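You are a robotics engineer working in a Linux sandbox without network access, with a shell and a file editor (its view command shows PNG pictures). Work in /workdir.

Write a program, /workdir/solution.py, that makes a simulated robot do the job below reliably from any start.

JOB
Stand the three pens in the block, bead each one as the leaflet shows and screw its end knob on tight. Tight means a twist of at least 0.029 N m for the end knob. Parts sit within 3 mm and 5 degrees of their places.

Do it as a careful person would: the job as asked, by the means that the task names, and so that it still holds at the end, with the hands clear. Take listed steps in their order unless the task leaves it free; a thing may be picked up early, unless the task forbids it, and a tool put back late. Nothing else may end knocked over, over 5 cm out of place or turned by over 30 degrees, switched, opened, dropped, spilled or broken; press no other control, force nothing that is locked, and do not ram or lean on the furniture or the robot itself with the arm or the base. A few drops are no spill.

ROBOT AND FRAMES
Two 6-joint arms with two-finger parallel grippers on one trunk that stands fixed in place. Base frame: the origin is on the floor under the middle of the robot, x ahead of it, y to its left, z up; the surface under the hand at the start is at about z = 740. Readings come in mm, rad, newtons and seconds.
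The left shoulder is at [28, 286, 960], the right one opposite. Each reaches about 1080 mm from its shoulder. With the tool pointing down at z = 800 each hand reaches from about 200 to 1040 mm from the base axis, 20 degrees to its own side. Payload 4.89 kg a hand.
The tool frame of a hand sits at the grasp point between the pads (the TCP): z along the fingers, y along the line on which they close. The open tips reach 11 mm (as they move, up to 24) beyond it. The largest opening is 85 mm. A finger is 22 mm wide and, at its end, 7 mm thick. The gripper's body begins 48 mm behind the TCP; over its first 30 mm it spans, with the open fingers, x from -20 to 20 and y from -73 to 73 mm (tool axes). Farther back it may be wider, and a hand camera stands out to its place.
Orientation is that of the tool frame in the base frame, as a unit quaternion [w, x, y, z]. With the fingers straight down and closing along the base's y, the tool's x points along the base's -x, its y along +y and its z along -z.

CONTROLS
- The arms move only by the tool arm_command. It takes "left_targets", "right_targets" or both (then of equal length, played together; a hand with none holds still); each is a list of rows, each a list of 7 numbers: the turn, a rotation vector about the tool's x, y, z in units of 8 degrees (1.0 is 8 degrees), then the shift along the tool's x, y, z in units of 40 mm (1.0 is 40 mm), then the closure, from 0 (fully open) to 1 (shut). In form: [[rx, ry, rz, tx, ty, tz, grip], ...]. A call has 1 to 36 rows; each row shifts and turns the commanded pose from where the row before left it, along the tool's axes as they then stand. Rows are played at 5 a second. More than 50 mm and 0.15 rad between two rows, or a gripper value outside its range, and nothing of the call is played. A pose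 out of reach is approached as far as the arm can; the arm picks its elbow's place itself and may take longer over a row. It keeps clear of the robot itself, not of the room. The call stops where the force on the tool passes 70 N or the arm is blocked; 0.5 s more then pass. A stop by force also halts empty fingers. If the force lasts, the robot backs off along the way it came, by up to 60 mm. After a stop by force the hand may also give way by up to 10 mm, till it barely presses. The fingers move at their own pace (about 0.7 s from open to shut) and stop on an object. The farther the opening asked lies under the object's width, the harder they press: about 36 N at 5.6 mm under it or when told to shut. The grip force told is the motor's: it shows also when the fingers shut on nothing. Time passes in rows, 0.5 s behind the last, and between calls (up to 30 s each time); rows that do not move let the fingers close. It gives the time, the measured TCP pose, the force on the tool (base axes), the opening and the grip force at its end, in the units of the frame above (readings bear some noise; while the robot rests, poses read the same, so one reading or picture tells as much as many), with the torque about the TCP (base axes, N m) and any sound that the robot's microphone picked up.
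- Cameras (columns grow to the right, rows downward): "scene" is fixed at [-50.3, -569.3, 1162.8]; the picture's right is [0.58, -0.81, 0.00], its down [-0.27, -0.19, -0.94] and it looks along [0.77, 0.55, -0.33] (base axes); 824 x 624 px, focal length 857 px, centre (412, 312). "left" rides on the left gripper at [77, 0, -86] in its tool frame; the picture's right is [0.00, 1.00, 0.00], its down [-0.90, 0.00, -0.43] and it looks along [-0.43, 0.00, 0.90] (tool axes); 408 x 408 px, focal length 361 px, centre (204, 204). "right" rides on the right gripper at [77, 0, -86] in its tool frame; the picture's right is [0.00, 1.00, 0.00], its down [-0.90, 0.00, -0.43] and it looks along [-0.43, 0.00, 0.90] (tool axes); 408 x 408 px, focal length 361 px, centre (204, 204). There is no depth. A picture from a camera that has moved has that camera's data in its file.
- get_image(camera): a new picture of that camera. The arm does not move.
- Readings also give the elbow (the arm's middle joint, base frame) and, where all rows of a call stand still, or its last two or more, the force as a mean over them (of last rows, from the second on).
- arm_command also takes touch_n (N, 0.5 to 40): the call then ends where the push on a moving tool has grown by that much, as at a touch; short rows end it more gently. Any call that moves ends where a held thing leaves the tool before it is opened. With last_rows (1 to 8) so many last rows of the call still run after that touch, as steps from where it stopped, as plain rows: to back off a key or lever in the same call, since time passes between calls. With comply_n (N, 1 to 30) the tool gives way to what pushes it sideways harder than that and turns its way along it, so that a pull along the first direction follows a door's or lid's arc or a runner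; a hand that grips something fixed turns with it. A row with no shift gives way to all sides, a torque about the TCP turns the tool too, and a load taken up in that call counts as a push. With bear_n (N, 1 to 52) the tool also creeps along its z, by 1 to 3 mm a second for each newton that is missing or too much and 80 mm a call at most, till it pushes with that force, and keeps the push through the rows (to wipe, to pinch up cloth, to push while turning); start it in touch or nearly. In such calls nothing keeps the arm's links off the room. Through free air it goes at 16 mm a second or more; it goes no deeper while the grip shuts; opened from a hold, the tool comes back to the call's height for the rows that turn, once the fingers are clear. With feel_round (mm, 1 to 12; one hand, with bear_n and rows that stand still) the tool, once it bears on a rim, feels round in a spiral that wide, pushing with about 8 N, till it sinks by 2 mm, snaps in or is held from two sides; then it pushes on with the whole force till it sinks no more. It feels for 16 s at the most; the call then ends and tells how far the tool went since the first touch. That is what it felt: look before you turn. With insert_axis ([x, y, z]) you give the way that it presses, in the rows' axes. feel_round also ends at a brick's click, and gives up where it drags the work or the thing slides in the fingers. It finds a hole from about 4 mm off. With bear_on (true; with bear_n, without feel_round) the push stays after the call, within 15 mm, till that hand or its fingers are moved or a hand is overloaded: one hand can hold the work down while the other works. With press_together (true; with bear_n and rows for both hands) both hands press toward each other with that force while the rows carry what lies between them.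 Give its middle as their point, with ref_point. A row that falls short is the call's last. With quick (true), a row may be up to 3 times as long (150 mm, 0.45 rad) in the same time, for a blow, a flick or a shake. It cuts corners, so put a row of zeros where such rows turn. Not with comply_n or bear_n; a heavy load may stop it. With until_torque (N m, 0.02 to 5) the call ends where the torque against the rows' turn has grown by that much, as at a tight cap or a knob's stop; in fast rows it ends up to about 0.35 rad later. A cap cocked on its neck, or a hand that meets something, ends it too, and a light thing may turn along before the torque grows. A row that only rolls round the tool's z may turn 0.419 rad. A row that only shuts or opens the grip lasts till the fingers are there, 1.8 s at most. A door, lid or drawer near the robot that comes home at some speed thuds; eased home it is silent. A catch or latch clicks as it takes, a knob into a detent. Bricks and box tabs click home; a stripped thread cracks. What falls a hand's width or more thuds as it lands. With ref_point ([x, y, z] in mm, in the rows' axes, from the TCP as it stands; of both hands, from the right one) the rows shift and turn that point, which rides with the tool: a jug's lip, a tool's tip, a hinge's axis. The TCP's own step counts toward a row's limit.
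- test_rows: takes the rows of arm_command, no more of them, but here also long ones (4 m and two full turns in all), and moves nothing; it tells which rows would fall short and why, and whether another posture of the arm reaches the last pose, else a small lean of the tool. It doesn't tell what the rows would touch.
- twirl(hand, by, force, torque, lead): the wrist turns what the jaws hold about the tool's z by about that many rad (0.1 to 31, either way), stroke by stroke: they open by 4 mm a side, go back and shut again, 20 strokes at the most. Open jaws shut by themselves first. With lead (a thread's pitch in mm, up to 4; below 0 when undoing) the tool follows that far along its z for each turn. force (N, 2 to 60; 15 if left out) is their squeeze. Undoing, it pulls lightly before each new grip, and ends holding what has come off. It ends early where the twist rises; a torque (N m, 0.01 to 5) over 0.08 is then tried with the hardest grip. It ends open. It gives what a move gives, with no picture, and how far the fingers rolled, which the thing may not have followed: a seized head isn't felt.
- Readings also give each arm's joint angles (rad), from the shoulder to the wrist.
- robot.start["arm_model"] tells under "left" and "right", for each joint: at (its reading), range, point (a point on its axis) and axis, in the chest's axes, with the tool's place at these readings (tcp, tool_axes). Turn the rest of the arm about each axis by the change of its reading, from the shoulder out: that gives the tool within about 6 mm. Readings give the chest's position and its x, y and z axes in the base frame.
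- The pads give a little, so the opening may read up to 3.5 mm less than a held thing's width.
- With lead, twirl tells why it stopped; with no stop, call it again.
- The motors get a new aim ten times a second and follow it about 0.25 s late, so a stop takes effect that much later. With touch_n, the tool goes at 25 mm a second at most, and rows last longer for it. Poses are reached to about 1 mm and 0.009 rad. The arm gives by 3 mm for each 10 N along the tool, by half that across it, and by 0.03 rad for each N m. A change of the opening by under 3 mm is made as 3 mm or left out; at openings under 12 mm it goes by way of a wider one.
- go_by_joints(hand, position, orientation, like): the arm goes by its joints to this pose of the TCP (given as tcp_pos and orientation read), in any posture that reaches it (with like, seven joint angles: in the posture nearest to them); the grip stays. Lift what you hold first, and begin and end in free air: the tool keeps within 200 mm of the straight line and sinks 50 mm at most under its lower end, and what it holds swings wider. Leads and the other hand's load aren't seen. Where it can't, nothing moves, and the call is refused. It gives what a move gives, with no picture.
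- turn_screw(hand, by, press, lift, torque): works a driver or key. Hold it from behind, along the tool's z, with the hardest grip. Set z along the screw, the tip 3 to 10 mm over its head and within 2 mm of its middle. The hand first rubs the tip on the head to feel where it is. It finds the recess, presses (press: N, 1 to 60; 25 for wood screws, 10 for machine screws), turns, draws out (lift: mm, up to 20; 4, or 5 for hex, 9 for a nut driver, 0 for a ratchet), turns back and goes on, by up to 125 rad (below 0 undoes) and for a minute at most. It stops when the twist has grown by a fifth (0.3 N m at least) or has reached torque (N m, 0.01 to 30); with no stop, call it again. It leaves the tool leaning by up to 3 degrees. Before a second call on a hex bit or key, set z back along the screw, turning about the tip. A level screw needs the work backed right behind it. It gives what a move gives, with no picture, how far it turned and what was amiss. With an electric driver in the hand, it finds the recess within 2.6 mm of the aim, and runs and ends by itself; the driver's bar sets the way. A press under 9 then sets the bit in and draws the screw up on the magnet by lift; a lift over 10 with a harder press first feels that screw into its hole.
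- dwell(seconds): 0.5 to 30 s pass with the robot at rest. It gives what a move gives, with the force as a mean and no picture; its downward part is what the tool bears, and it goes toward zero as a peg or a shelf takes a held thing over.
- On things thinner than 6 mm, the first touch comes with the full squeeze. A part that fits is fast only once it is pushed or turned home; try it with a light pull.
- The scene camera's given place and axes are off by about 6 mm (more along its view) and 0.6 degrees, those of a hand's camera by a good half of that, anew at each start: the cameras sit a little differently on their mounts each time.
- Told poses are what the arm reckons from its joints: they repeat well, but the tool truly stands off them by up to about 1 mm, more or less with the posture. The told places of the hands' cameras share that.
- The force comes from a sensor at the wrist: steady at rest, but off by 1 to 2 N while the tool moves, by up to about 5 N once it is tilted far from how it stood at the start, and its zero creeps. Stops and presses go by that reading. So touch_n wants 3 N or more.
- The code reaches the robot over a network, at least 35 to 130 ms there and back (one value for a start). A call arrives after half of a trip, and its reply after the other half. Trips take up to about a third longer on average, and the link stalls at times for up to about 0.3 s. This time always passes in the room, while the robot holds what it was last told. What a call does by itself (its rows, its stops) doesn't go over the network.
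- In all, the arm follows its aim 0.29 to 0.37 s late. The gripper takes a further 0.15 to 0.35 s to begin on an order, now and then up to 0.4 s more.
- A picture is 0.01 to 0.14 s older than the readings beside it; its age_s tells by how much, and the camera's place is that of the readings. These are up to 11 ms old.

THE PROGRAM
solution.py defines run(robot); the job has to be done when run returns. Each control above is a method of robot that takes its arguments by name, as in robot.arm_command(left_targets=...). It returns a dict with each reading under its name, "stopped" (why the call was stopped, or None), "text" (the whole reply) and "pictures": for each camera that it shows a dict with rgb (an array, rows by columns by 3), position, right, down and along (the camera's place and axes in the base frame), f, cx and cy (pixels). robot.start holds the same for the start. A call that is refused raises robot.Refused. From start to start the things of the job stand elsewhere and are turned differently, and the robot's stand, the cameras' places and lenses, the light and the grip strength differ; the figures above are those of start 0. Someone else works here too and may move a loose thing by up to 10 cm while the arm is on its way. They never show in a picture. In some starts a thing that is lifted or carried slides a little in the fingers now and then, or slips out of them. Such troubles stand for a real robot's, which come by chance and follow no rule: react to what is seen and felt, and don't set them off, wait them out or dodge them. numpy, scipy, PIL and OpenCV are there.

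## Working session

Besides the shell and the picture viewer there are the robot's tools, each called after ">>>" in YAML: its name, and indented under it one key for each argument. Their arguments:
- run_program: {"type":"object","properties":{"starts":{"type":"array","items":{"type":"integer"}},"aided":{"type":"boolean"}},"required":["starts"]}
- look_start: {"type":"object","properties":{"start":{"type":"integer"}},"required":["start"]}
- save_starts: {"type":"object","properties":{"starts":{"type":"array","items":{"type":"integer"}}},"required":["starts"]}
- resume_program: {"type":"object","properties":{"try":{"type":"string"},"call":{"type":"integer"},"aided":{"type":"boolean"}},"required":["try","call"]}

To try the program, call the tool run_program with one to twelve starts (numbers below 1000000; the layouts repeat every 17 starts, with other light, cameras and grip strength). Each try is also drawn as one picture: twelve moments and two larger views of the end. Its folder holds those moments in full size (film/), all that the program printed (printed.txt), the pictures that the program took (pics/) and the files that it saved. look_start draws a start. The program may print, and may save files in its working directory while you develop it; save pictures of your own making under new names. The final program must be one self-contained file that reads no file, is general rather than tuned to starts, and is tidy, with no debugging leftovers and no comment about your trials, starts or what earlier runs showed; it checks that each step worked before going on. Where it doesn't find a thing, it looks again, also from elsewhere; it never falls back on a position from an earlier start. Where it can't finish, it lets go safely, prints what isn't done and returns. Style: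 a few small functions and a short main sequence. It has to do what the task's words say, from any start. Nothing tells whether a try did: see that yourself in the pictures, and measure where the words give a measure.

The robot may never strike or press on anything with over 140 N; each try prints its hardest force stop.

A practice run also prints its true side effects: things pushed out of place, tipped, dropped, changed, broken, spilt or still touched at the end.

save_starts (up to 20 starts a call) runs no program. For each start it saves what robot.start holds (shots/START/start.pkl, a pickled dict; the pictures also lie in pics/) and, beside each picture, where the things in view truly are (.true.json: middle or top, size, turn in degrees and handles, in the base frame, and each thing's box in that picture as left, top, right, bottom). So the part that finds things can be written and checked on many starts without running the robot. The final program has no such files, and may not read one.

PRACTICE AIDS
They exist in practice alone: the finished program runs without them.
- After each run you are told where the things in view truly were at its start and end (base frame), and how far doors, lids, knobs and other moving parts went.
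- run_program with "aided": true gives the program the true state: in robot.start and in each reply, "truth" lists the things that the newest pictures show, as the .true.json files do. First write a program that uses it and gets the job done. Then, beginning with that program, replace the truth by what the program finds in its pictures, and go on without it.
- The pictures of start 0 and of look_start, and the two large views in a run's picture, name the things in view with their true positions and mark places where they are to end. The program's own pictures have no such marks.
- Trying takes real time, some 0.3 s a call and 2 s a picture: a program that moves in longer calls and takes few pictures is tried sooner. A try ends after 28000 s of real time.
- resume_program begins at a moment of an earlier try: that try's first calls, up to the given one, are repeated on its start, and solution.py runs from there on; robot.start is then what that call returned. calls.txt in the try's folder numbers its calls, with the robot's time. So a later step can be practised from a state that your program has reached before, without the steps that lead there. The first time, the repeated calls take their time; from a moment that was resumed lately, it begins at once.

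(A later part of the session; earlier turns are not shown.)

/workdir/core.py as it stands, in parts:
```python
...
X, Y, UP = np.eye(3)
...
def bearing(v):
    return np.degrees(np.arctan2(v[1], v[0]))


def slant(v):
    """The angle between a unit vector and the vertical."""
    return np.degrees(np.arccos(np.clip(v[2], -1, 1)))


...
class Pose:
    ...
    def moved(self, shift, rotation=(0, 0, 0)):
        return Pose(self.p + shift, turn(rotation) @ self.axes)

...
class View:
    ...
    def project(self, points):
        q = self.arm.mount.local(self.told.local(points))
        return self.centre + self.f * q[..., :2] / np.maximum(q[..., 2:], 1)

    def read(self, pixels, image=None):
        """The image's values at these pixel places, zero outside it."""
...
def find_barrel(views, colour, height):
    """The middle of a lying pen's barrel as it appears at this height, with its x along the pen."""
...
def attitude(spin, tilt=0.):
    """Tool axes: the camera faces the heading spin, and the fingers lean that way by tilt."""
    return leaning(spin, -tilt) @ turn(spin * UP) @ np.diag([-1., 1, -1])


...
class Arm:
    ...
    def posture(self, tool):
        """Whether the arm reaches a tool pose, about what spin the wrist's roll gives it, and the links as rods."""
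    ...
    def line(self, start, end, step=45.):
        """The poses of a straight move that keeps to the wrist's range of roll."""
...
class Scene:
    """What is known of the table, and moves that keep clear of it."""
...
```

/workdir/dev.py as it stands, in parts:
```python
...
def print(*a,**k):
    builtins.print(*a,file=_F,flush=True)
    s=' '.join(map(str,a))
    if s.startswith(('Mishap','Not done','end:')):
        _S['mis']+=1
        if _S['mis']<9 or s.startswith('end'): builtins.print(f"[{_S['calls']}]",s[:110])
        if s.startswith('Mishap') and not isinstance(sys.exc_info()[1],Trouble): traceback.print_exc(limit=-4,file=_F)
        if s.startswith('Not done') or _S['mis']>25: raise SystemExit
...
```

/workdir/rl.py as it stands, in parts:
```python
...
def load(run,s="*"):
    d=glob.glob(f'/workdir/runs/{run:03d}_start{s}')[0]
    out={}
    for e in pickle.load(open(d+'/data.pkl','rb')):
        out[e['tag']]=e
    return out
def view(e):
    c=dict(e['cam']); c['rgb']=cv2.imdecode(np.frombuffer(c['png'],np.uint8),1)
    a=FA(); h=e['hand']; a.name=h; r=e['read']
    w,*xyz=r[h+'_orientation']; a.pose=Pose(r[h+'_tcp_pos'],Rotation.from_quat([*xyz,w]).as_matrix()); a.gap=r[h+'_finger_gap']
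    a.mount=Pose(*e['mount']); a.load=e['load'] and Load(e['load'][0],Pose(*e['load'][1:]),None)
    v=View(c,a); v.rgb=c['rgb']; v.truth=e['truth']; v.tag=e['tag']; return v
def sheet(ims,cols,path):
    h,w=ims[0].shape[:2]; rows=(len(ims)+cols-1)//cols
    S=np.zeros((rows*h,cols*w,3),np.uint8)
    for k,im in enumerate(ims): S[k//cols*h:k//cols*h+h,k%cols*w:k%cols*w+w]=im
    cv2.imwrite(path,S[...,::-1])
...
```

```bash
cd /workdir && cat > t9.py <<'E'
import rl,sys
from core import *
D=rl.load(22,16)
V=[rl.view(D[t]) for t in (5,6,7,8,63,64)]
ims=[]
for v in V:
    im=v.rgb.copy()
    for p,c in(((578,-308,747),(0,255,0)),((312,-270,747),(255,0,0))):
        q=v.project(np.array(p,float)); cv2.circle(im,tuple(np.round(q).astype(int)),14,c,1)
    ims.append(im)
rl.sheet(ims,3,'v/a.png')
E
python t9.py; sed -n 1,86p runs/022_start15/log.txt | cut -c1-200 | grep -v "barrel_shows\|residual" | head -70
```

```text
[0 t0 pic0] survey 
  [pic8] find_mat P([634.0, -162.0, 748.0] sl0.0 b0)
  [pic8] find_block P([686.0, 88.0, 787.0] sl0.0 b0)
  [pic22] heart_side P([688.4, 88.6, 787.0] sl0.0 b0)
  [pic22] find_mat P([634.0, -158.0, 748.0] sl0.0 b0)
  [pic22] sight_pen P([649.1, 306.5, 758.0] sl90.0 b-3)
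  [pic22] sight_pen P([645.1, 252.5, 758.0] sl90.0 b-3)
  [pic22] sight_pen P([651.1, 358.5, 758.0] sl90.0 b-3)
[49 t90 pic22] stand_pen  pink
  [pic25] measure_pen P([646.3, 307.3, 761.5] sl90.1 b-4) q0.73 true beadable pen d[0.6, -0.5, 0.4] T90
[56 t112 pic25] take  L pink pen P([646.3, 307.3, 761.5] sl90.1 b-4) P([706.0, 303.0, 777.4] sl159.9 b176)
    <65> l [697.8, 149.8, 822.3] F[0.8, 1.5, -0.9] Tz-0.21 g10.4 j-0.023 the left forearm leant on something, up to 54 N hardest press of base, trunk or arm so far: 54 N
    <66> l [697.9, 150.8, 820.8] F[0.7, 1.6, -0.7] Tz-0.2 g18.0 j-0.024 the left forearm leant on something, up to 61 N hardest press of base, trunk or arm so far: 61 N
    <67> l [697.6, 149.4, 822.1] F[0.8, 1.3, -1.0] Tz-0.18 g28.1 j-0.026 the left forearm leant on something, up to 61 N hardest press of base, trunk or arm so far: 61 N
    <68> l [698.9, 149.1, 961.9] F[1.4, 1.7, -0.7] Tz-0.26 g28.1 j-0.028 the left forearm leant on something, up to 61 N hardest press of base, trunk or arm so far: 61 N
    <69> l [697.8, 150.0, 967.7] F[0.5, 1.8, -0.8] Tz-0.25 g28.1 j-0.024 hardest press of base, trunk or arm so far: 61 N
    <70> l [704.2, 134.7, 928.0] F[-0.1, 0.1, 0.2] Tz0.0 g28.1 j-2.079 hardest press of base, trunk or arm so far: 61 N
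    <72> l [726.9, 142.0, 928.4] F[-0.4, 0.1, -0.3] Tz0.0 g28.1 j-0.002 hardest press of base, trunk or arm so far: 61 N
    <74> l [708.8, 158.7, 928.2] F[0.4, 0.3, -0.1] Tz0.0 g28.1 j2.075 hardest press of base, trunk or arm so far: 61 N
  [pic30] measure_block P([688.6, 88.2, 787.2] sl0.0 b0) q0.41
  [pic30] measure_rod P([713.2, 145.2, 745.3] sl1.1 b-100) q0.70 top [712.8, 142.8, 880.3] true beadable pen d[-0.0, -0.0, -1.2] T1
[75 t156 pic30] stand_pen  teal
    <76> l [708.8, 158.7, 928.2] F[0.5, 0.4, 0.0] Tz0.0 g85.1 j2.075 hardest press of base, trunk or arm so far: 61 N
    <77> l [701.5, 264.7, 870.7] F[0.3, 0.3, 0.0] Tz0.0 g84.8 j-2.114 hardest press of base, trunk or arm so far: 61 N
    <79> l [674.8, 251.1, 870.9] F[0.7, 0.6, -0.3] Tz-0.01 g84.8 j-0.005 hardest press of base, trunk or arm so far: 61 N
    <81> l [699.8, 234.5, 870.5] F[0.1, 0.4, -0.1] Tz-0.01 g84.8 j2.115 hardest press of base, trunk or arm so far: 61 N
  [pic33] measure_pen P([642.5, 254.4, 761.9] sl90.2 b-4) q0.75 true beadable pen d[-0.2, -0.4, 0.7] T90
[82 t176 pic33] take  L teal pen P([642.5, 254.4, 761.9] sl90.2 b-4) P([702.2, 250.2, 777.7] sl159.8 b176)
    <83> l [702.5, 250.0, 807.8] F[-1.1, 0.8, 0.4] Tz0.01 g84.8 j-0.007 hardest press of base, trunk or arm so far: 61 N
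    <84> l [702.5, 250.0, 807.8] F[-1.2, 0.6, 0.5] Tz0.01 g28.4 j-0.007 hardest press of base, trunk or arm so far: 61 N
    <86> l [702.6, 250.1, 777.5] F[-0.5, 0.7, -0.2] Tz0.02 g28.4 j-0.014 hardest press of base, trunk or arm so far: 61 N
    <87> l [702.5, 250.1, 777.5] F[-0.6, 0.7, 0.0] Tz0.02 g10.4 j-0.012 hardest press of base, trunk or arm so far: 61 N
    <88> l [702.7, 250.1, 807.9] F[-0.7, 0.8, -1.3] Tz-0.01 g10.4 j-0.014 hardest press of base, trunk or arm so far: 61 N
    <89> l [673.5, 92.4, 869.2] F[0.8, 1.6, 0.0] Tz-0.21 g10.4 j0.017 hardest press of base, trunk or arm so far: 61 N
    <91> l [673.5, 92.5, 821.2] F[0.6, 1.8, -1.2] Tz-0.22 g10.4 j0.017 the left forearm leant on something, up to 43 N hardest press of base, trunk or arm so far: 61 N
    <92> l [673.6, 92.8, 823.5] F[0.7, 1.3, -0.7] Tz-0.19 g18.0 j0.017 the left forearm leant on something, up to 75 N hardest press of base, trunk or arm so far: 75 N
    <93> l [673.7, 93.6, 822.8] F[0.6, 1.5, -0.3] Tz-0.2 g28.1 j0.017 the left forearm leant on something, up to 83 N hardest press of base, trunk or arm so far: 83 N
    <94> l [674.0, 91.9, 962.8] F[1.1, 2.0, -1.0] Tz-0.29 g28.1 j0.017 the left forearm leant on something, up to 83 N hardest press of base, trunk or arm so far: 83 N
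    <95> l [673.7, 93.3, 966.9] F[1.0, 1.6, -1.1] Tz-0.24 g28.1 j0.016 hardest press of base, trunk or arm so far: 83 N
    <96> l [678.0, 78.0, 928.1] F[-0.5, 0.2, 0.3] Tz0.0 g28.1 j-2.077 hardest press of base, trunk or arm so far: 83 N
    <98> l [701.6, 83.1, 928.5] F[0.4, 0.5, 0.1] Tz-0.01 g28.1 j-0.003 hardest press of base, trunk or arm so far: 83 N
    <100> l [685.5, 101.8, 928.0] F[0.6, -0.2, -0.2] Tz-0.01 g28.1 j2.073 hardest press of base, trunk or arm so far: 83 N
  [pic38] measure_block P([688.6, 88.2, 787.2] sl0.0 b0) q0.36
  [pic38] measure_rod P([688.6, 88.1, 746.1] sl0.3 b-54) q0.64 top [689.0, 87.6, 881.1] true beadable pen d[0.8, -0.2, -0.4] T0
[101 t222 pic38] stand_pen  black
    <102> l [685.5, 101.8, 928.0] F[0.7, -0.3, -0.2] Tz-0.01 g85.1 j2.072 hardest press of base, trunk or arm so far: 83 N
    <103> l [705.2, 371.7, 871.8] F[-0.4, 0.2, 0.1] Tz0.0 g85.1 j-2.115 hardest press of base, trunk or arm so far: 83 N
    <105> l [680.3, 354.1, 872.1] F[-0.2, 0.6, -0.4] Tz-0.01 g85.1 j0.0 hardest press of base, trunk or arm so far: 83 N
    <107> l [707.9, 341.3, 872.5] F[-0.2, 0.4, -0.3] Tz0.0 g85.1 j2.121 hardest press of base, trunk or arm so far: 83 N
    <108> l [708.4, 342.6, 870.4] F[0.0, 0.6, -0.4] Tz0.0 g85.1 j2.119 hardest press of base, trunk or arm so far: 83 N
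  [pic41] measure_pen P([649.6, 357.1, 761.5] sl90.1 b-4) q0.71 true beadable pen d[-0.1, 0.3, 0.4] T90
[109 t242 pic41] take  L black pen P([649.6, 357.1, 761.5] sl90.1 b-4) P([709.3, 352.8, 777.3] sl159.9 b176)
    <110> l [710.4, 353.1, 807.4] F[-0.9, 0.8, 0.1] Tz0.01 g85.1 j-0.145 hardest press of base, trunk or arm so far: 83 N
    <111> l [710.3, 353.1, 807.4] F[-1.0, 0.8, -0.1] Tz0.01 g28.4 j-0.145 hardest press of base, trunk or arm so far: 83 N
    <113> l [709.4, 353.1, 777.7] F[-1.1, 0.7, -0.3] Tz0.03 g28.4 j-0.145 hardest press of base, trunk or arm so far: 83 N
    <114> l [709.4, 353.1, 777.7] F[-1.1, 0.6, -0.3] Tz0.02 g10.4 j-0.145 hardest press of base, trunk or arm so far: 83 N
    <115> l [709.4, 353.2, 807.3] F[-1.0, 1.2, -0.8] Tz0.02 g10.4 j-0.145 hardest press of base, trunk or arm so far: 83 N
    <116> l [648.6, 40.1, 869.8] F[0.4, 1.9, -0.7] Tz-0.22 g10.4 j-0.073 hardest press of base, trunk or arm so far: 83 N
    <117> l [650.3, 39.6, 869.0] F[0.5, 1.9, -0.6] Tz-0.24 g10.4 j-0.073 hardest press of base, trunk or arm so far: 83 N
    <119> l [650.2, 38.6, 822.1] F[1.7, 4.1, -1.7] Tz-0.19 g10.4 j-0.079 the left forearm leant on something, up to 60 N hardest press of base, trunk or arm so far: 83 N
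    <120> l [649.5, 37.2, 822.3] F[0.6, 1.9, -0.8] Tz-0.24 g18.0 j-0.075 the left forearm leant on something, up to 66 N hardest press of base, trunk or arm so far: 83 N
    <121> l [650.6, 39.3, 821.6] F[0.3, 2.0, -0.4] Tz-0.23 g28.1 j-0.073 the left forearm leant on something, up to 62 N hardest press of base, trunk or arm so far: 83 N
    <122> l [651.1, 40.2, 961.8] F[0.9, 1.4, -0.8] Tz-0.21 g28.1 j-0.073 the left forearm leant on something, up to 49 N hardest press of base, trunk or arm so far: 83 N
    <123> l [650.6, 39.2, 966.6] F[0.7, 1.2, -1.0] Tz-0.18 g28.1 j-0.084 hardest press of base, trunk or arm so far: 83 N
    <124> l [653.2, 22.4, 929.0] F[-0.1, 0.0, -0.3] Tz0.0 g28.1 j-2.08 hardest press of base, trunk or arm so far: 83 N
    <126> l [677.4, 25.4, 928.7] F[-0.6, 0.3, -0.3] Tz-0.01 g28.1 j-0.005 hardest press of base, trunk or arm so far: 83 N
    <128> l [662.4, 44.8, 929.0] F[0.4, -0.4, -0.2] Tz-0.01 g28.1 j2.075 hardest press of base, trunk or arm so far: 83 N
  [pic46] measure_block P([688.6, 88.2, 787.2] sl0.0 b0) q0.32
  [pic46] measure_rod P([663.4, 31.0, 746.0] sl0.3 b-53) q0.66 top [663.8, 30.5, 881.0] true beadable pen d[0.6, -0.2, -0.5] T0
[129 t289 pic46] thread_part  pink white
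```

View /workdir/v/a.png

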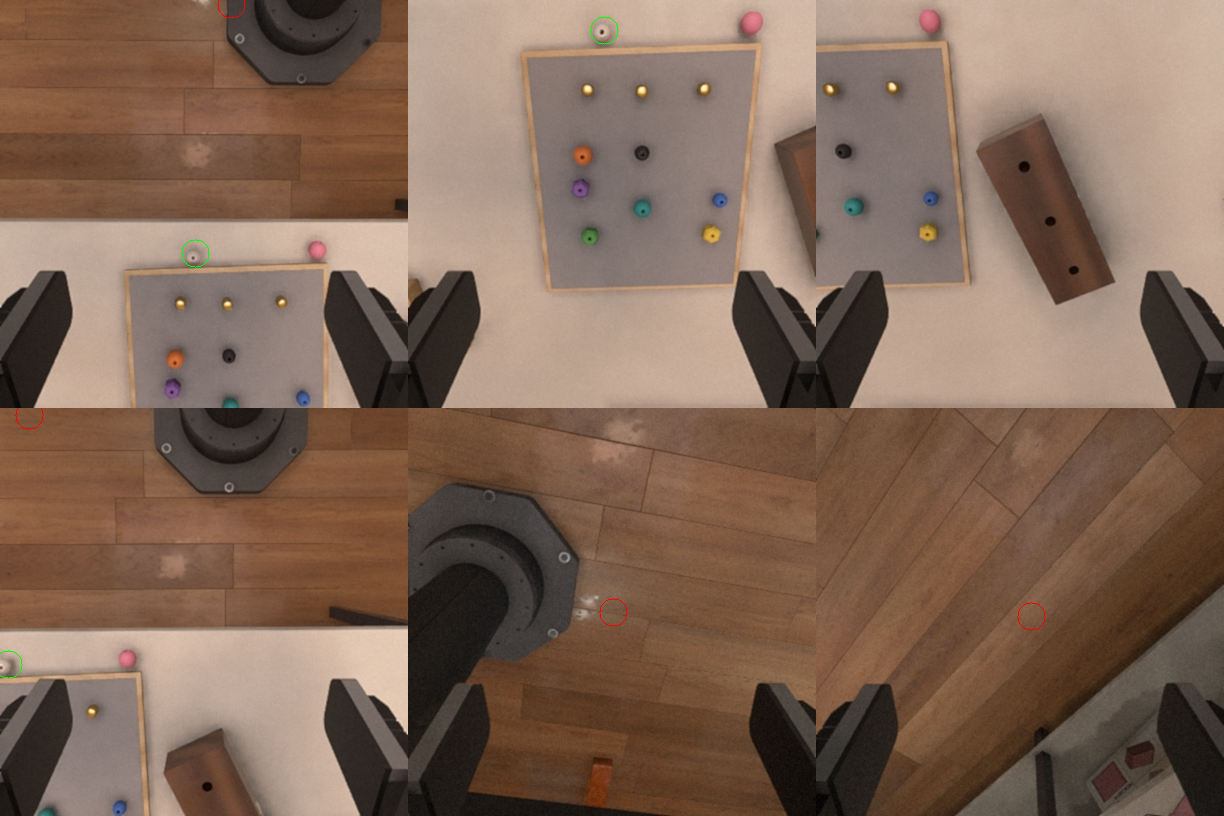

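View /workdir/runs/022_start15/film.png

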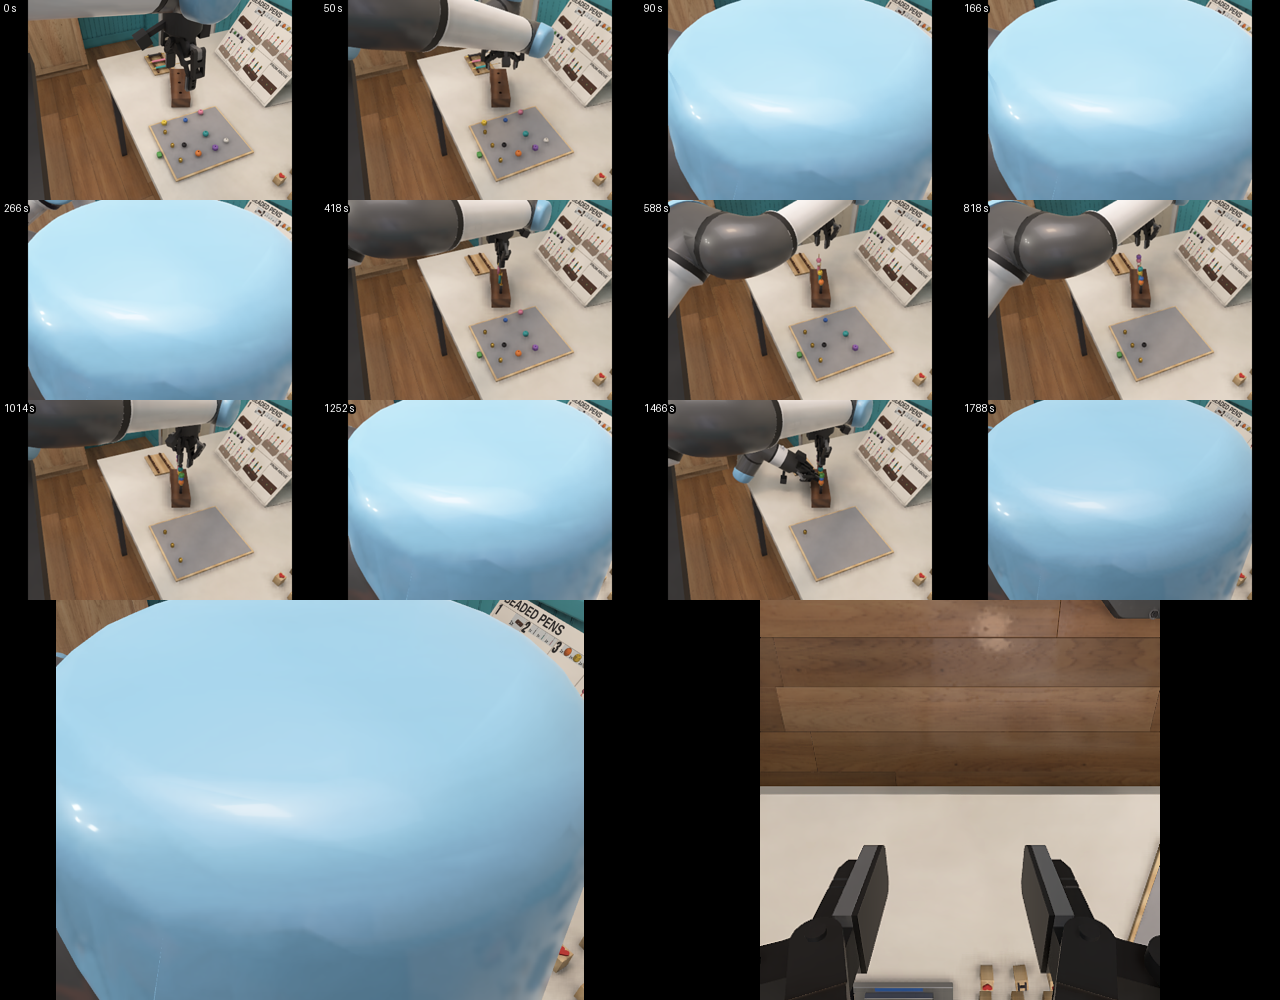

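```bash
cd /workdir && grep -l "leant" runs/*/log.txt; cat > t10.py <<'E'
import rl,sys,glob,re
from t7 import *
sc=Scene(R)
D=rl.load(22,15)
for t in (27,35,43):
    e=D[t]; v=rl.view(e); print(t,e['read']['left_joint angles'],e['read']['left_elbow'],np.round(v.tool.z,2))
    for l in sc.arms[0].posture(v.tool.moved((822-v.tool.p[2])*UP)).links[:5]: print('   ',np.round(l[0]),np.round(l[1]),l[2])
# lowest link in all pen placements and holds
for f in sorted(glob.glob('runs/02[12]_start*')):
    r,s=map(int,re.findall(r'\d+',f)); D=rl.load(r,s); out=[]
    for t,e in D.items():
        if e['load'] and 'pen' in e['load'][0]:
            v=rl.view(e); a=sc.arms[e['hand']=='right']; q=v.tool.moved(-52*UP)
            L=a.posture(q).links; out.append(f"{e['hand'][0]} {180-slant(q.z):.0f} {np.round(L[2][0]).astype(int)}")
    for w,p,b in re.findall(r'barrel_hold \((.),P\((\[.*?\]) sl124.0 b(\S+?)\)',open(f+'/log.txt').read())[:3]:
        a=sc.arms[w=='L']; L=a.posture(Pose(eval(p),attitude(float(b),56))).links; out.append(f"H{L[2][0][2]:.0f}")
    print(s,*out)
E
python t10.py; cat kin.py | head -40
```

```text
runs/022_start15/log.txt
27 [0.178, 0.857, 0.0, 2.044, 4.126, 1.492, -0.023] [374.8, 356.0, 1238.0] [ 0.91 -0.24 -0.34]
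    [ 381.  210. 1197.] [ 407.  358. 1197.] 65
    [ 407.  358. 1197.] [467. 340. 810.] 45
    [467. 340. 810.] [444. 215. 810.] 48
    [437. 216. 791.] [477. 209. 904.] 48
    [459. 214. 911.] [602. 175. 857.] 42
35 [0.314, 0.862, 0.0, 2.021, 4.103, 1.62, 0.017] [365.1, 313.9, 1236.8] [ 0.91 -0.24 -0.34]
    [ 350.  168. 1196.] [ 396.  311. 1196.] 65
    [ 396.  311. 1196.] [460. 283. 811.] 45
    [460. 283. 811.] [421. 162. 811.] 48
    [415. 164. 792.] [454. 151. 905.] 48
    [436. 156. 911.] [578. 118. 858.] 42
43 [0.309, 0.859, 0.0, 2.026, 4.1, 1.368, -0.073] [364.8, 315.1, 1236.8] [ 0.81 -0.47 -0.34]
    [ 351.  170. 1197.] [ 396.  313. 1197.] 65
    [ 396.  313. 1197.] [459. 285. 811.] 45
    [459. 285. 811.] [420. 164. 811.] 48
    [414. 167. 792.] [454. 154. 905.] 48
    [437. 163. 911.] [565.  89. 858.] 42
1 l 60 [525 249 848] l 60 [654 359 883] l 60 [712 366 884] H915 H918 H956
10 l 60 [407 128 848] l 60 [458 217 848] l 60 [493 256 851] H870 H871 H873
11 l 60 [507 140 847] l 60 [564 227 851] l 60 [601 263 850] H871 H873 H875
4 l 60 [421 334 850] l 60 [453 216 850] l 60 [472 156 850] H872 H875 H877
5 l 60 [552 334 847] l 60 [529 285 849] l 60 [506 238 848] H927 H927 H926
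6 l 60 [383 258 850] l 60 [434  96 864] l 60 [471  43 864] H909 H912 H915
7 l 60 [591 168 849] l 60 [533 256 846] l 60 [475 290 847] H991 H1005 H1008
8 l 60 [383 214 848] l 60 [545 320 902] l 60 [605 304 901] H960 H959 H958
12 l 60 [422 242 848] l 60 [531  18 920] l 60 [579 -13 915] H1007 H1003 H1000
13 l 60 [427 282 848] l 60 [381 264 848] l 60 [337 300 847] H910 H906 H901
14 l 60 [480 407 852] l 60 [418 360 849] l 60 [359 361 848] H907 H974 H976
15 l 70 [467 340 805] l 70 [460 283 806] l 70 [459 285 806] H869 H869 H868
16 l 60 [599 163 848] l 60 [563 190 846] l 60 [562 194 850] l 60 [520 165 849]
17 l 60 [538 261 851] l 60 [464 231 846] l 60 [407 247 848] H964 H965 H966
19 l 60 [325 275 846] l 60 [358 360 853] l 60 [388 394 854] H1005 H876 H879
20 l 60 [612 243 849] l 60 [592 304 846] l 60 [571 360 849] H871 H872 H873
22 l 60 [552 334 848] l 60 [528 286 849] l 60 [505 238 849] H925 H872 H870
9 l 60 [532 216 848] l 60 [474 220 847] l 60 [420 218 848] H928 H926 H924
import numpy as np
from scipy.spatial.transform import Rotation as Rot
from lib0 import att,UP,unit,Rz
SIDE={'left':1,'right':-1}
def skeleton(hand,p,R):
    s=SIDE[hand]; base=np.array([60,420*s,960.]); x,y,z=R.T
    w=p-242*z; d=w-base
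    phi=np.arctan2(d[1],d[0])+s*np.arcsin(min(1,134/np.hypot(d[0],d[1])))
    r=np.array([np.cos(phi),np.sin(phi),0]); a=np.cross(UP,r)
    n=unit(np.cross(z,a)); j5=w-100*n; j4=j5+127*s*a
    u,v=(j4-base)@r,j4[2]-base[2]; L=np.hypot(u,v)
    roll=np.degrees(np.arctan2(-y@n,-x@n))
    c=np.clip((425**2+L*L-392**2)/(850*L),-1,1); e=np.arctan2(v,u)+np.arccos(c)
    el=base+425*(np.cos(e)*r+np.sin(e)*UP)-7*s*a
    segs=[(base-138*s*a,el-131*s*a,58),(el-150*s*a,el+5*s*a,65),(el,j4,45),(j4+15*s*a,j5,48),(j5-20*n,w,48),(w-20*z,p-105*z,42),
      (p-65*z+48*y,p-65*z-48*y,24),(p-30*z+28*y,p-30*z-28*y,20),(p-100*z-42*x,p-100*z+82*x,24),(p-10*z,p+8*z,16)]
    S=np.vstack([np.c_[np.linspace(A,Bb,int(np.linalg.norm(A-Bb)/(.6*rad))+2),np.full(int(np.linalg.norm(A-Bb)/(.6*rad))+2,rad)] for A,Bb,rad in segs])
    return S,L,roll,z@a,el
def dist(A,B): return (np.linalg.norm(A[:,None,:3]-B[None,:,:3],axis=2)-A[:,3:4]-B[None,:,3]).min()
def dd(A,B): return min(dist(A[A[:,3]>30],B),dist(A,B[B[:,3]>30]))
if __name__=='__main__':
    import json
    print(skeleton('left',np.array([653,42.1,881.8]),att(-90,45))[1:], '291,385.1,1315.2 q7 -1.407')
    print(skeleton('right',np.array([652.5,-17.6,902.4]),att(-72.6))[1:], '283.9, -313.8, 1306 q7 1.682')
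    for st in range(17):
        th=[t for c in ['scene','left','right'] for t in json.load(open(f'shots/{st}/pics/000_{c}.true.json'))['things']]
        b=[t for t in th if t['name']=='pen block'][0]; c=np.array(b['centre']); ax=Rz(b['yaw'])@[1,0,0]
        out=[]
        for k in(-1,0,1):
            h=c+60*k*ax; h[2]=787; best={}
            for wk,hp in(('left','right'),('right','left')):
                L=skeleton(wk,h+UP*135,att(0))[1]
                opts=[]
                for hd in [b['yaw']+s*90+d for s in(1,-1) for d in(-15,0,15)]:
                    hd=(hd+180)%360-180; R=att(hd,55); H=skeleton(hp,h+20*UP-17*R[:,2],R)
                    if H[1]>805 or abs(H[2])>165 or abs(hd)>125: continue
                    opts.append((round(min(dd(H[0],skeleton(wk,h+115*UP,att(a))[0]) for a in range(0,360,30))),hd))
                best[wk]=(round(L),)+(max(opts) if opts else())
            out.append(' '.join(f'{w[0]}{v}' for w,v in best.items() if v[0]<812 and len(v)>1).replace(' ','').replace('.0',''))
        print(st,out)
```

```bash
cd /workdir && for s in 19 12 13; do grep -B8 -A3 -m1 "Mishap: the black pen" runs/022_start$s/log.txt | cut -c1-170; grep -A12 -m1 "Mishap: the black pen" runs/022_start$s/log.txt | grep -E "sight_pen|measure_pen"; done; head -12 runs/022_start9/log.txt | cut -c1-170; grep -n "measure_block" runs/022_start9/log.txt | awk '{print $2,$4,$5,$6}' | uniq -f1 | head -30
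```

```text
[79 t170 pic32] take  L teal pen P([511.9, 215.6, 759.9] sl89.9 b28) P([567.2, 244.6, 774.7] sl150.1 b-152)
  [pic33] barrel_shows True
  [pic34] barrel_shows True
  hole residual [-0.5  0.4]
  [pic37] measure_block P([552.5, 66.9, 785.7] sl0.0 b0) q0.32
  [pic37] measure_rod P([552.1, 67.0, 744.6] sl0.3 b16) q0.70 top [552.7, 67.1, 879.6] true beadable pen d[-0.6, 0.0, -1.9] T0
[97 t213 pic37] stand_pen  black
  [105 pic40] !measure_pen: the black pen is not seen clearly q0.08
Mishap: the black pen is not seen clearly
[105 t234 pic40] withdraw 
[108 t241 pic40] survey 
  [pic48] find_mat P([536.0, -214.0, 748.0] sl0.0 b0)
  [pic51] sight_pen P([464.1, 306.7, 758.0] sl90.0 b27)
  [pic54] measure_pen P([463.7, 306.9, 760.3] sl89.9 b28) q0.68 true beadable pen d[-0.5, -0.8, -0.6] T90
[84 t175 pic33] take  L teal pen P([633.4, 179.4, 761.6] sl90.0 b5) P([695.7, 185.3, 776.3] sl150.0 b-175)
  [pic34] barrel_shows True
  [pic35] barrel_shows True
  hole residual [1.3 0.4]
  [pic38] measure_block P([683.2, 15.8, 787.0] sl0.0 b0) q0.39
  [pic38] measure_rod P([682.4, 15.9, 745.9] sl0.0 b142) q0.72 top [682.4, 15.9, 880.9] true beadable pen d[-0.6, -0.1, -0.6] T0
[102 t220 pic38] stand_pen  black
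  [109 pic41] !measure_pen: the black pen is not seen clearly q0.08
Mishap: the black pen is not seen clearly
[109 t239 pic41] withdraw 
[112 t246 pic41] survey 
  [pic49] find_mat P([642.0, -212.0, 748.0] sl0.0 b0)
  [pic52] sight_pen P([623.3, 285.1, 758.0] sl90.0 b6)
  [pic55] measure_pen P([623.2, 285.6, 761.4] sl90.1 b5) q0.65 true beadable pen d[-0.6, 0.9, 0.3] T90
[79 t166 pic32] take  L teal pen P([509.7, 226.0, 761.0] sl90.0 b-10) P([571.2, 215.0, 775.8] sl150.0 b170)
  [pic33] barrel_shows True
  [pic34] barrel_shows True
  hole residual [0.3 0.7]
  [pic37] measure_block P([589.1, 69.4, 786.5] sl0.0 b0) q0.33
  [pic37] measure_rod P([588.7, 69.0, 745.1] sl0.2 b-89) q0.74 top [588.7, 68.5, 880.1] true beadable pen d[-0.3, -0.3, -1.4] T0
[97 t208 pic37] stand_pen  black
  [105 pic40] !measure_pen: the black pen is not in sight q0.00
Mishap: the black pen is not in sight
[105 t231 pic40] withdraw 
[109 t240 pic40] survey 
  [pic48] find_mat P([526.0, -216.0, 748.0] sl0.0 b0)
  [pic51] sight_pen P([525.6, 327.4, 758.0] sl90.0 b-9)
  [pic54] measure_pen P([527.7, 326.9, 761.1] sl90.0 b-10) q0.73 true beadable pen d[0.1, -0.9, 0.2] T90
[0 t0 pic0] survey 
  [pic8] find_mat P([604.0, -314.0, 748.0] sl0.0 b0)
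  [pic8] find_block P([662.0, -32.0, 787.0] sl0.0 b0)
  [45 pic20] !heart_side: the block's heart is not in sight q0.00
Mishap: the block's heart is not in sight
[45 t82 pic20] withdraw 
[48 t89 pic20] survey 
  [pic28] find_mat P([606.0, -312.0, 748.0] sl0.0 b0)
  [pic28] find_block P([662.0, -30.0, 787.0] sl0.0 b0)
  [pic40] heart_side P([663.9, -30.5, 787.7] sl0.0 b0)
  [pic40] find_mat P([606.0, -312.0, 748.0] sl0.0 b0)
  [pic40] sight_pen P([612.1, 159.2, 758.0] sl90.0 b21)
[pic48] P([661.2, -29.8, 786.1]
[pic56] P([659.7, -30.6, 786.1]
[pic71] P([661.2, -31.3, 787.7]
[pic84] P([660.0, -31.3, 787.7]
[pic188] P([657.6, -31.4, 787.7]
```

```bash
cd /workdir && awk '/thread_part  black brass/{f=1} f' runs/022_start9/log.txt | cut -c1-175 | grep -v "  peck\|\] peck" | sed 's/(right force.*//' | head -75; for s in 19 12 13; do grep -m3 sight_pen runs/022_start$s/log.txt; done; python pk.py 21 22
```

```text
[665 t1574 pic188] thread_part  black brass
  [pic191] shows brass 3 True q0.88
  [pic191] measure_part P([507.0, -363.4, 754.9] sl0.4 b55) q0.93 true end knob d[0.0, -1.4, -0.1] T0
[674 t1597 pic191] take  R brass P([507.0, -363.4, 754.9] sl0.4 b55) P([507.0, -363.4, 773.3] sl180.0 b0)
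  [pic192] shows brass 1 True q0.90
  [pic195] measure_block P([657.6, -31.4, 787.7] sl0.0 b0) q0.35
  [pic195] slippage -1.000
  [pic195] check_grip None P([-0.8, 0.0, 18.9] sl179.4 b-152)
  [pic195] measure_rod P([595.6, -31.4, 746.3] sl0.9 b9) q0.49 top [597.8, -31.1, 881.3] true beadable pen d[-0.3, -1.3, -0.2] T1
    <688> r [600.2, -28.8, 907.4] F[-0.1, -0.2, 1.2] Tz0.0 g12.3 j-2.44 7 
    <690> r [597.9, -31.7, 907.3] F[-0.1, 0.0, 1.2] Tz-0.02 g12.3 j-2.445 6 
    <692> r [598.7, -30.6, 907.4] F[-0.2, -0.1, 0.9] Tz-0.02 g12.3 j-2.442 7 
    <694> r [599.1, -31.8, 907.4] F[-0.4, -0.3, 1.2] Tz-0.01 g12.3 j-2.443 7 
    <696> r [598.2, -31.0, 907.4] F[-0.1, 0.1, 1.2] Tz0.0 g12.3 j-2.443 6 
    <698> r [599.3, -31.7, 907.5] F[-0.2, 0.2, 0.9] Tz-0.01 g12.3 j-2.452 7 
    <700> r [598.0, -31.4, 907.5] F[-0.3, -0.1, 1.2] Tz-0.01 g12.3 j-2.445 7 
    <702> r [597.3, -30.8, 907.4] F[-0.3, -0.1, 1.2] Tz0.01 g12.3 j-2.442 7 
    <704> r [599.9, -32.1, 907.6] F[-0.3, -0.1, 1.3] Tz-0.01 g12.3 j-2.445 6 
    <706> r [597.8, -30.3, 907.6] F[-0.1, -0.2, 1.1] Tz-0.01 g12.3 j-2.442 6 
    <708> r [599.0, -32.2, 907.4] F[-0.5, 0.1, 1.1] Tz-0.01 g12.3 j-2.442 6 
    <710> r [598.2, -31.7, 907.6] F[-0.3, -0.3, 1.3] Tz0.0 g12.3 j-2.452 6 
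    <712> r [599.5, -31.3, 907.4] F[-0.1, 0.0, 1.3] Tz0.01 g12.3 j-2.443 6 
  [pic198] measure_block P([657.6, -31.4, 787.7] sl0.0 b0) q0.33
  [pic198] slippage -0.600
  [pic198] check_grip None P([-0.8, 0.0, 18.9] sl179.4 b-152)
  [pic198] measure_rod P([595.6, -31.4, 745.7] sl1.7 b35) q0.46 top [598.8, -29.2, 880.6] true beadable pen d[0.2, -0.3, -0.8] T2
    <721> r [600.9, -26.9, 907.5] F[-0.4, 0.3, 0.8] Tz0.01 g12.3 j-2.435 7 
    <723> r [599.1, -29.0, 907.3] F[-0.4, 0.1, 0.5] Tz0.0 g12.3 j-2.445 6 
    <725> r [598.8, -29.6, 907.4] F[0.0, -0.2, 1.0] Tz-0.01 g12.3 j-2.447 6 
    <727> r [600.6, -29.8, 907.3] F[-0.2, 0.0, 1.5] Tz-0.01 g12.3 j-2.438 6 
    <729> r [599.8, -29.1, 907.3] F[-0.2, 0.2, 1.1] Tz0.0 g12.3 j-2.445 6 
    <731> r [599.7, -29.9, 907.4] F[-0.3, -0.1, 1.0] Tz0.0 g12.3 j-2.447 6 
    <733> r [599.4, -29.5, 907.2] F[-0.1, -0.1, 0.9] Tz0.0 g12.3 j-2.438 6 
    <735> r [598.9, -29.1, 907.3] F[-0.4, 0.5, 0.6] Tz-0.01 g12.3 j-2.445 6 
    <737> r [600.1, -29.6, 907.4] F[-0.1, 0.0, 0.8] Tz-0.01 g12.3 j-2.447 6 
    <739> r [599.2, -29.1, 907.3] F[-0.2, 0.0, 1.0] Tz-0.01 g12.3 j-2.445 6 
    <741> r [600.4, -29.8, 907.5] F[-0.2, 0.1, 0.8] Tz0.02 g12.3 j-2.447 6 
    <743> r [598.3, -30.2, 907.3] F[-0.4, 0.1, 1.0] Tz0.0 g12.3 j-2.438 6 
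    <745> r [600.2, -28.9, 907.5] F[-0.5, -0.3, 1.0] Tz0.0 g12.3 j-2.445 6 
Mishap: the brass part does not go onto the black pen
[746 t1743 pic198] withdraw 
[748 t1746 pic198] set_down  R R
    <752> r [673.4, -265.0, 773.9] F[-0.1, 0.0, 0.9] Tz0.0 g12.3 j0.003 12 
  [pic201] measure_block P([657.6, -31.4, 787.7] sl0.0 b0) q0.33
  [pic201] shows brass 3 False q0.13
  [763 pic201] !measure_part: the brass part is not where it seemed to be q0.18
[763 t1782 pic201] survey 
  [pic209] find_mat P([606.0, -314.0, 748.0] sl0.0 b0)
  [pic209] trace_block P([657.6, -31.4, 787.7] sl0.0 b0)
  [pic212] measure_block P([657.6, -31.4, 787.7] sl0.0 b0) q0.41
[790 t1834 pic212] thread_part  black brass
  [pic218] shows brass 3 True q0.75
  [pic218] measure_part P([674.7, -265.5, 755.0] sl0.3 b46) q0.82 true end knob d[-0.3, -1.5, 0.0] T0
[806 t1880 pic218] take  R brass P([674.7, -265.5, 755.0] sl0.3 b46) P([674.7, -265.5, 773.5] sl180.0 b0)
  [pic219] shows brass 1 True q0.88
  [pic222] measure_block P([657.6, -31.4, 787.7] sl0.0 b0) q0.29
  [pic222] slippage -0.200
  [pic222] check_grip None P([0.3, -0.0, 18.8] sl179.8 b-87)
  [pic222] measure_rod P([595.6, -31.4, 746.0] sl1.8 b41) q0.44 top [598.8, -28.7, 881.0] true beadable pen d[0.2, -1.0, -0.5] T2
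    <821> r [599.8, -26.1, 907.4] F[-0.7, -0.3, 1.0] Tz0.0 g12.0 j-2.438 6 
    <823> r [598.3, -28.5, 907.2] F[-0.4, 0.0, 1.2] Tz-0.01 g12.0 j-2.436 5 
    <825> r [598.0, -28.3, 907.5] F[-0.5, -0.2, 0.6] Tz0.0 g12.0 j-2.44 6 
    <827> r [598.8, -28.7, 907.3] F[-0.8, -0.1, 0.9] Tz0.0 g12.0 j-2.447 7 
    <829> r [598.4, -28.0, 907.1] F[-0.5, -0.4, 0.8] Tz0.01 g12.0 j-2.443 6 
    <831> r [598.8, -29.4, 907.1] F[-0.3, -0.3, 0.9] Tz0.0 g12.0 j-2.436 6 
    <833> r [598.9, -28.1, 907.4] F[-0.5, -0.5, 0.8] Tz0.0 g12.0 j-2.443 6 
    <835> r [597.2, -28.6, 907.3] F[-0.4, -0.1, 0.9] Tz0.0 g12.0 j-2.442 6 
    <837> r [599.4, -28.6, 907.2] F[-0.7, -0.3, 0.7] Tz0.0 g12.0 j-2.443 6 
    <839> r [598.1, -27.9, 907.2] F[-0.6, -0.2, 0.7] Tz0.0 g12.0 j-2.445 6 
    <841> r [599.2, -29.5, 907.4] F[-0.4, -0.2, 1.0] Tz-0.01 g12.0 j-2.443 6 
    <843> r [597.5, -29.2, 907.4] F[-0.3, -0.1, 0.9] Tz-0.01 g12.0 j-2.435 5 
    <845> r [598.8, -28.3, 903.2] F[-0.6, -1.0, 1.1] Tz-0.01 g12.0 j-2.443 9 
  [pic225] measure_block P([657.6, -31.4, 787.7] sl0.0 b0) q0.34
  [pic225] shows brass 3 True q0.60
  [pic225] measure_part P([598.0, -29.5, 884.6] sl0.7 b50) q0.66 true end knob d[0.0, -1.5, 0.6] T1
  [pic21] sight_pen P([486.1, 260.7, 758.0] sl90.0 b27)
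  [pic21] sight_pen P([512.1, 214.7, 758.0] sl90.0 b27)
  [pic21] sight_pen P([462.1, 308.7, 758.0] sl90.0 b27)
  [pic22] sight_pen P([631.3, 229.1, 758.0] sl90.0 b6)
  [pic22] sight_pen P([635.3, 175.1, 758.0] sl90.0 b6)
  [pic22] sight_pen P([625.3, 281.1, 758.0] sl90.0 b6)
  [pic21] sight_pen P([517.6, 277.4, 758.0] sl90.0 b-9)
  [pic21] sight_pen P([509.6, 223.4, 758.0] sl90.0 b-9)
  [pic21] sight_pen P([823.0, -446.0, 758.0] sl90.0 b-0)
182 49
[[-0.4, 0.3, -0.6, -0.2, -1.0], [0.7, 0.0, -0.2, -0.2, -1.0], [0.2, -0.1, -0.4, 0.0, 1.0], [-0.5, 0.7, 0.2, 0.0, -1.0], [-0.2, -0.2, 0.4, -0.4, -1.0], [-1.0, 0.1, 0.4, 0.1, -1.0], [-0.3, 0.5, 0.4, 0.1, -1.0], [-0.5, -0.4, 0.6, 0.0, -1.0], [-0.5, -0.2, 0.4, -0.1, -1.0], [1.0, -0.5, -0.6, 0.1, -1.0], [0.5, 0.0, -0.8, 0.1, -1.0], [1.0, -0.3, -0.2, -0.3, -1.0], [-0.1, -0.4, -1.4, 0.2, 1.0], [-0.0, -0.2, -0.4, 0.4, -1.0], [-0.1, 0.7, -0.6, -0.5, -1.0], [0.4, -0.0, -0.0, -0.0, -1.0], [1.3, -0.6, -0.2, -0.2, -1.0], [0.9, -0.5, -0.4, 0.2, -1.0], [0.8, -0.5, -0.2, 0.1, -1.0], [0.1, -0.6, -0.2, -0.3, -1.0], [-0.5, 0.0, 0.2, -0.4, -1.0], [-0.6, -0.5, -0.0, -0.2, -1.0], [1.5, -0.1, -0.8, 0.1, -1.0], [0.5, 0.1, -1.0, 0.0, -1.0], [-0.1, 0.9, -0.4, -0.3, -1.0], [-0.6, 0.1, 0.6, -0.1, -1.0], [0.4, -0.5, 1.0, -0.1, -1.0], [-0.1, 0.6, 0.4, 0.3, -1.0], [0.5, -0.1, -0.2, -0.0, 1.0], [-0.5, 0.1, -0.2, -0.2, -1.0], [0.0, 0.1, -0.0, 0.3, -1.0], [0.4, -0.2, 0.6, -0.2, -1.0], [-0.3, 0.4, 0.4, -0.2, -1.0], [0.1, -0.1, 0.4, -0.1, -1.0], [1.1, 0.6, -0.4, 0.0, -1.0], [-0.1, -0.5, -0.2, 0.5, -1.0], [0.8, -0.2, 0.2, -0.6, -1.0], [0.4, 0.1, 0.8, -0.0, -1.0], [-0.3, 0.7, 0.4, 0.1, -1.0], [0.5, 1.2, 0.4, -0.3, -1.0], [-0.4, -0.0, -0.6, -0.5, 1.0], [0.1, -0.5, -0.8, 0.4, 1.0], [0.0, -0.1, -0.4, 0.1, 1.0], [0.1, -0.4, -0.4, -0.2, 1.0], [0.3, -0.6, -0.8, -0.2, -1.0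], [-0.4, 0.5, -1.2, 0.2, -1.0], [0.3, -1.3, -0.4, -0.5, -1.0], [0.3, 0.1, -0.6, 0.3, -1.0], [0.2, -0.4, -0.2, 0.3, -1.0]]
x 0.14 0.55 y -0.05 0.46 x+slip -0.0 0.66 x-held 0.6
```

```bash
cd /workdir && cat > t9.py <<'E'
import rl,sys
from core import *
ims=[]
for s,ts in((19,(38,39,40)),(12,(39,40,41))):
    D=rl.load(22,s)
    for t in ts:
        v=rl.view(D[t]); im=v.rgb.copy(); q=find_barrel([v],'black',758); print(s,t,np.round(q.p),bearing(q.x))
        a,b=(tuple(np.round(v.project(q.p+k*33*q.x)).astype(int)) for k in(-1,1)); cv2.line(im,a,b,(0,255,0),1)
        ims.append(im)
D=rl.load(22,13)
for t in (5,6,7):
    v=rl.view(D[t]); im=v.rgb.copy(); cv2.circle(im,tuple(np.round(v.project(np.array([870.,-446,758]))).astype(int)),20,(0,255,0),1); ims.append(im)
rl.sheet(ims,3,'v/a.png')
E
python t9.py
```

```text
19 38 [336. 224. 758.] 48.00000000000001
19 39 [508. 330. 758.] 26.999999999999993
19 40 [504. 330. 758.] 24.000000000000004
12 39 [660. 100. 758.] 150.0
12 40 [674. 290. 758.] 6.000000000000001
12 41 [666. 292. 758.] 6.000000000000001
```

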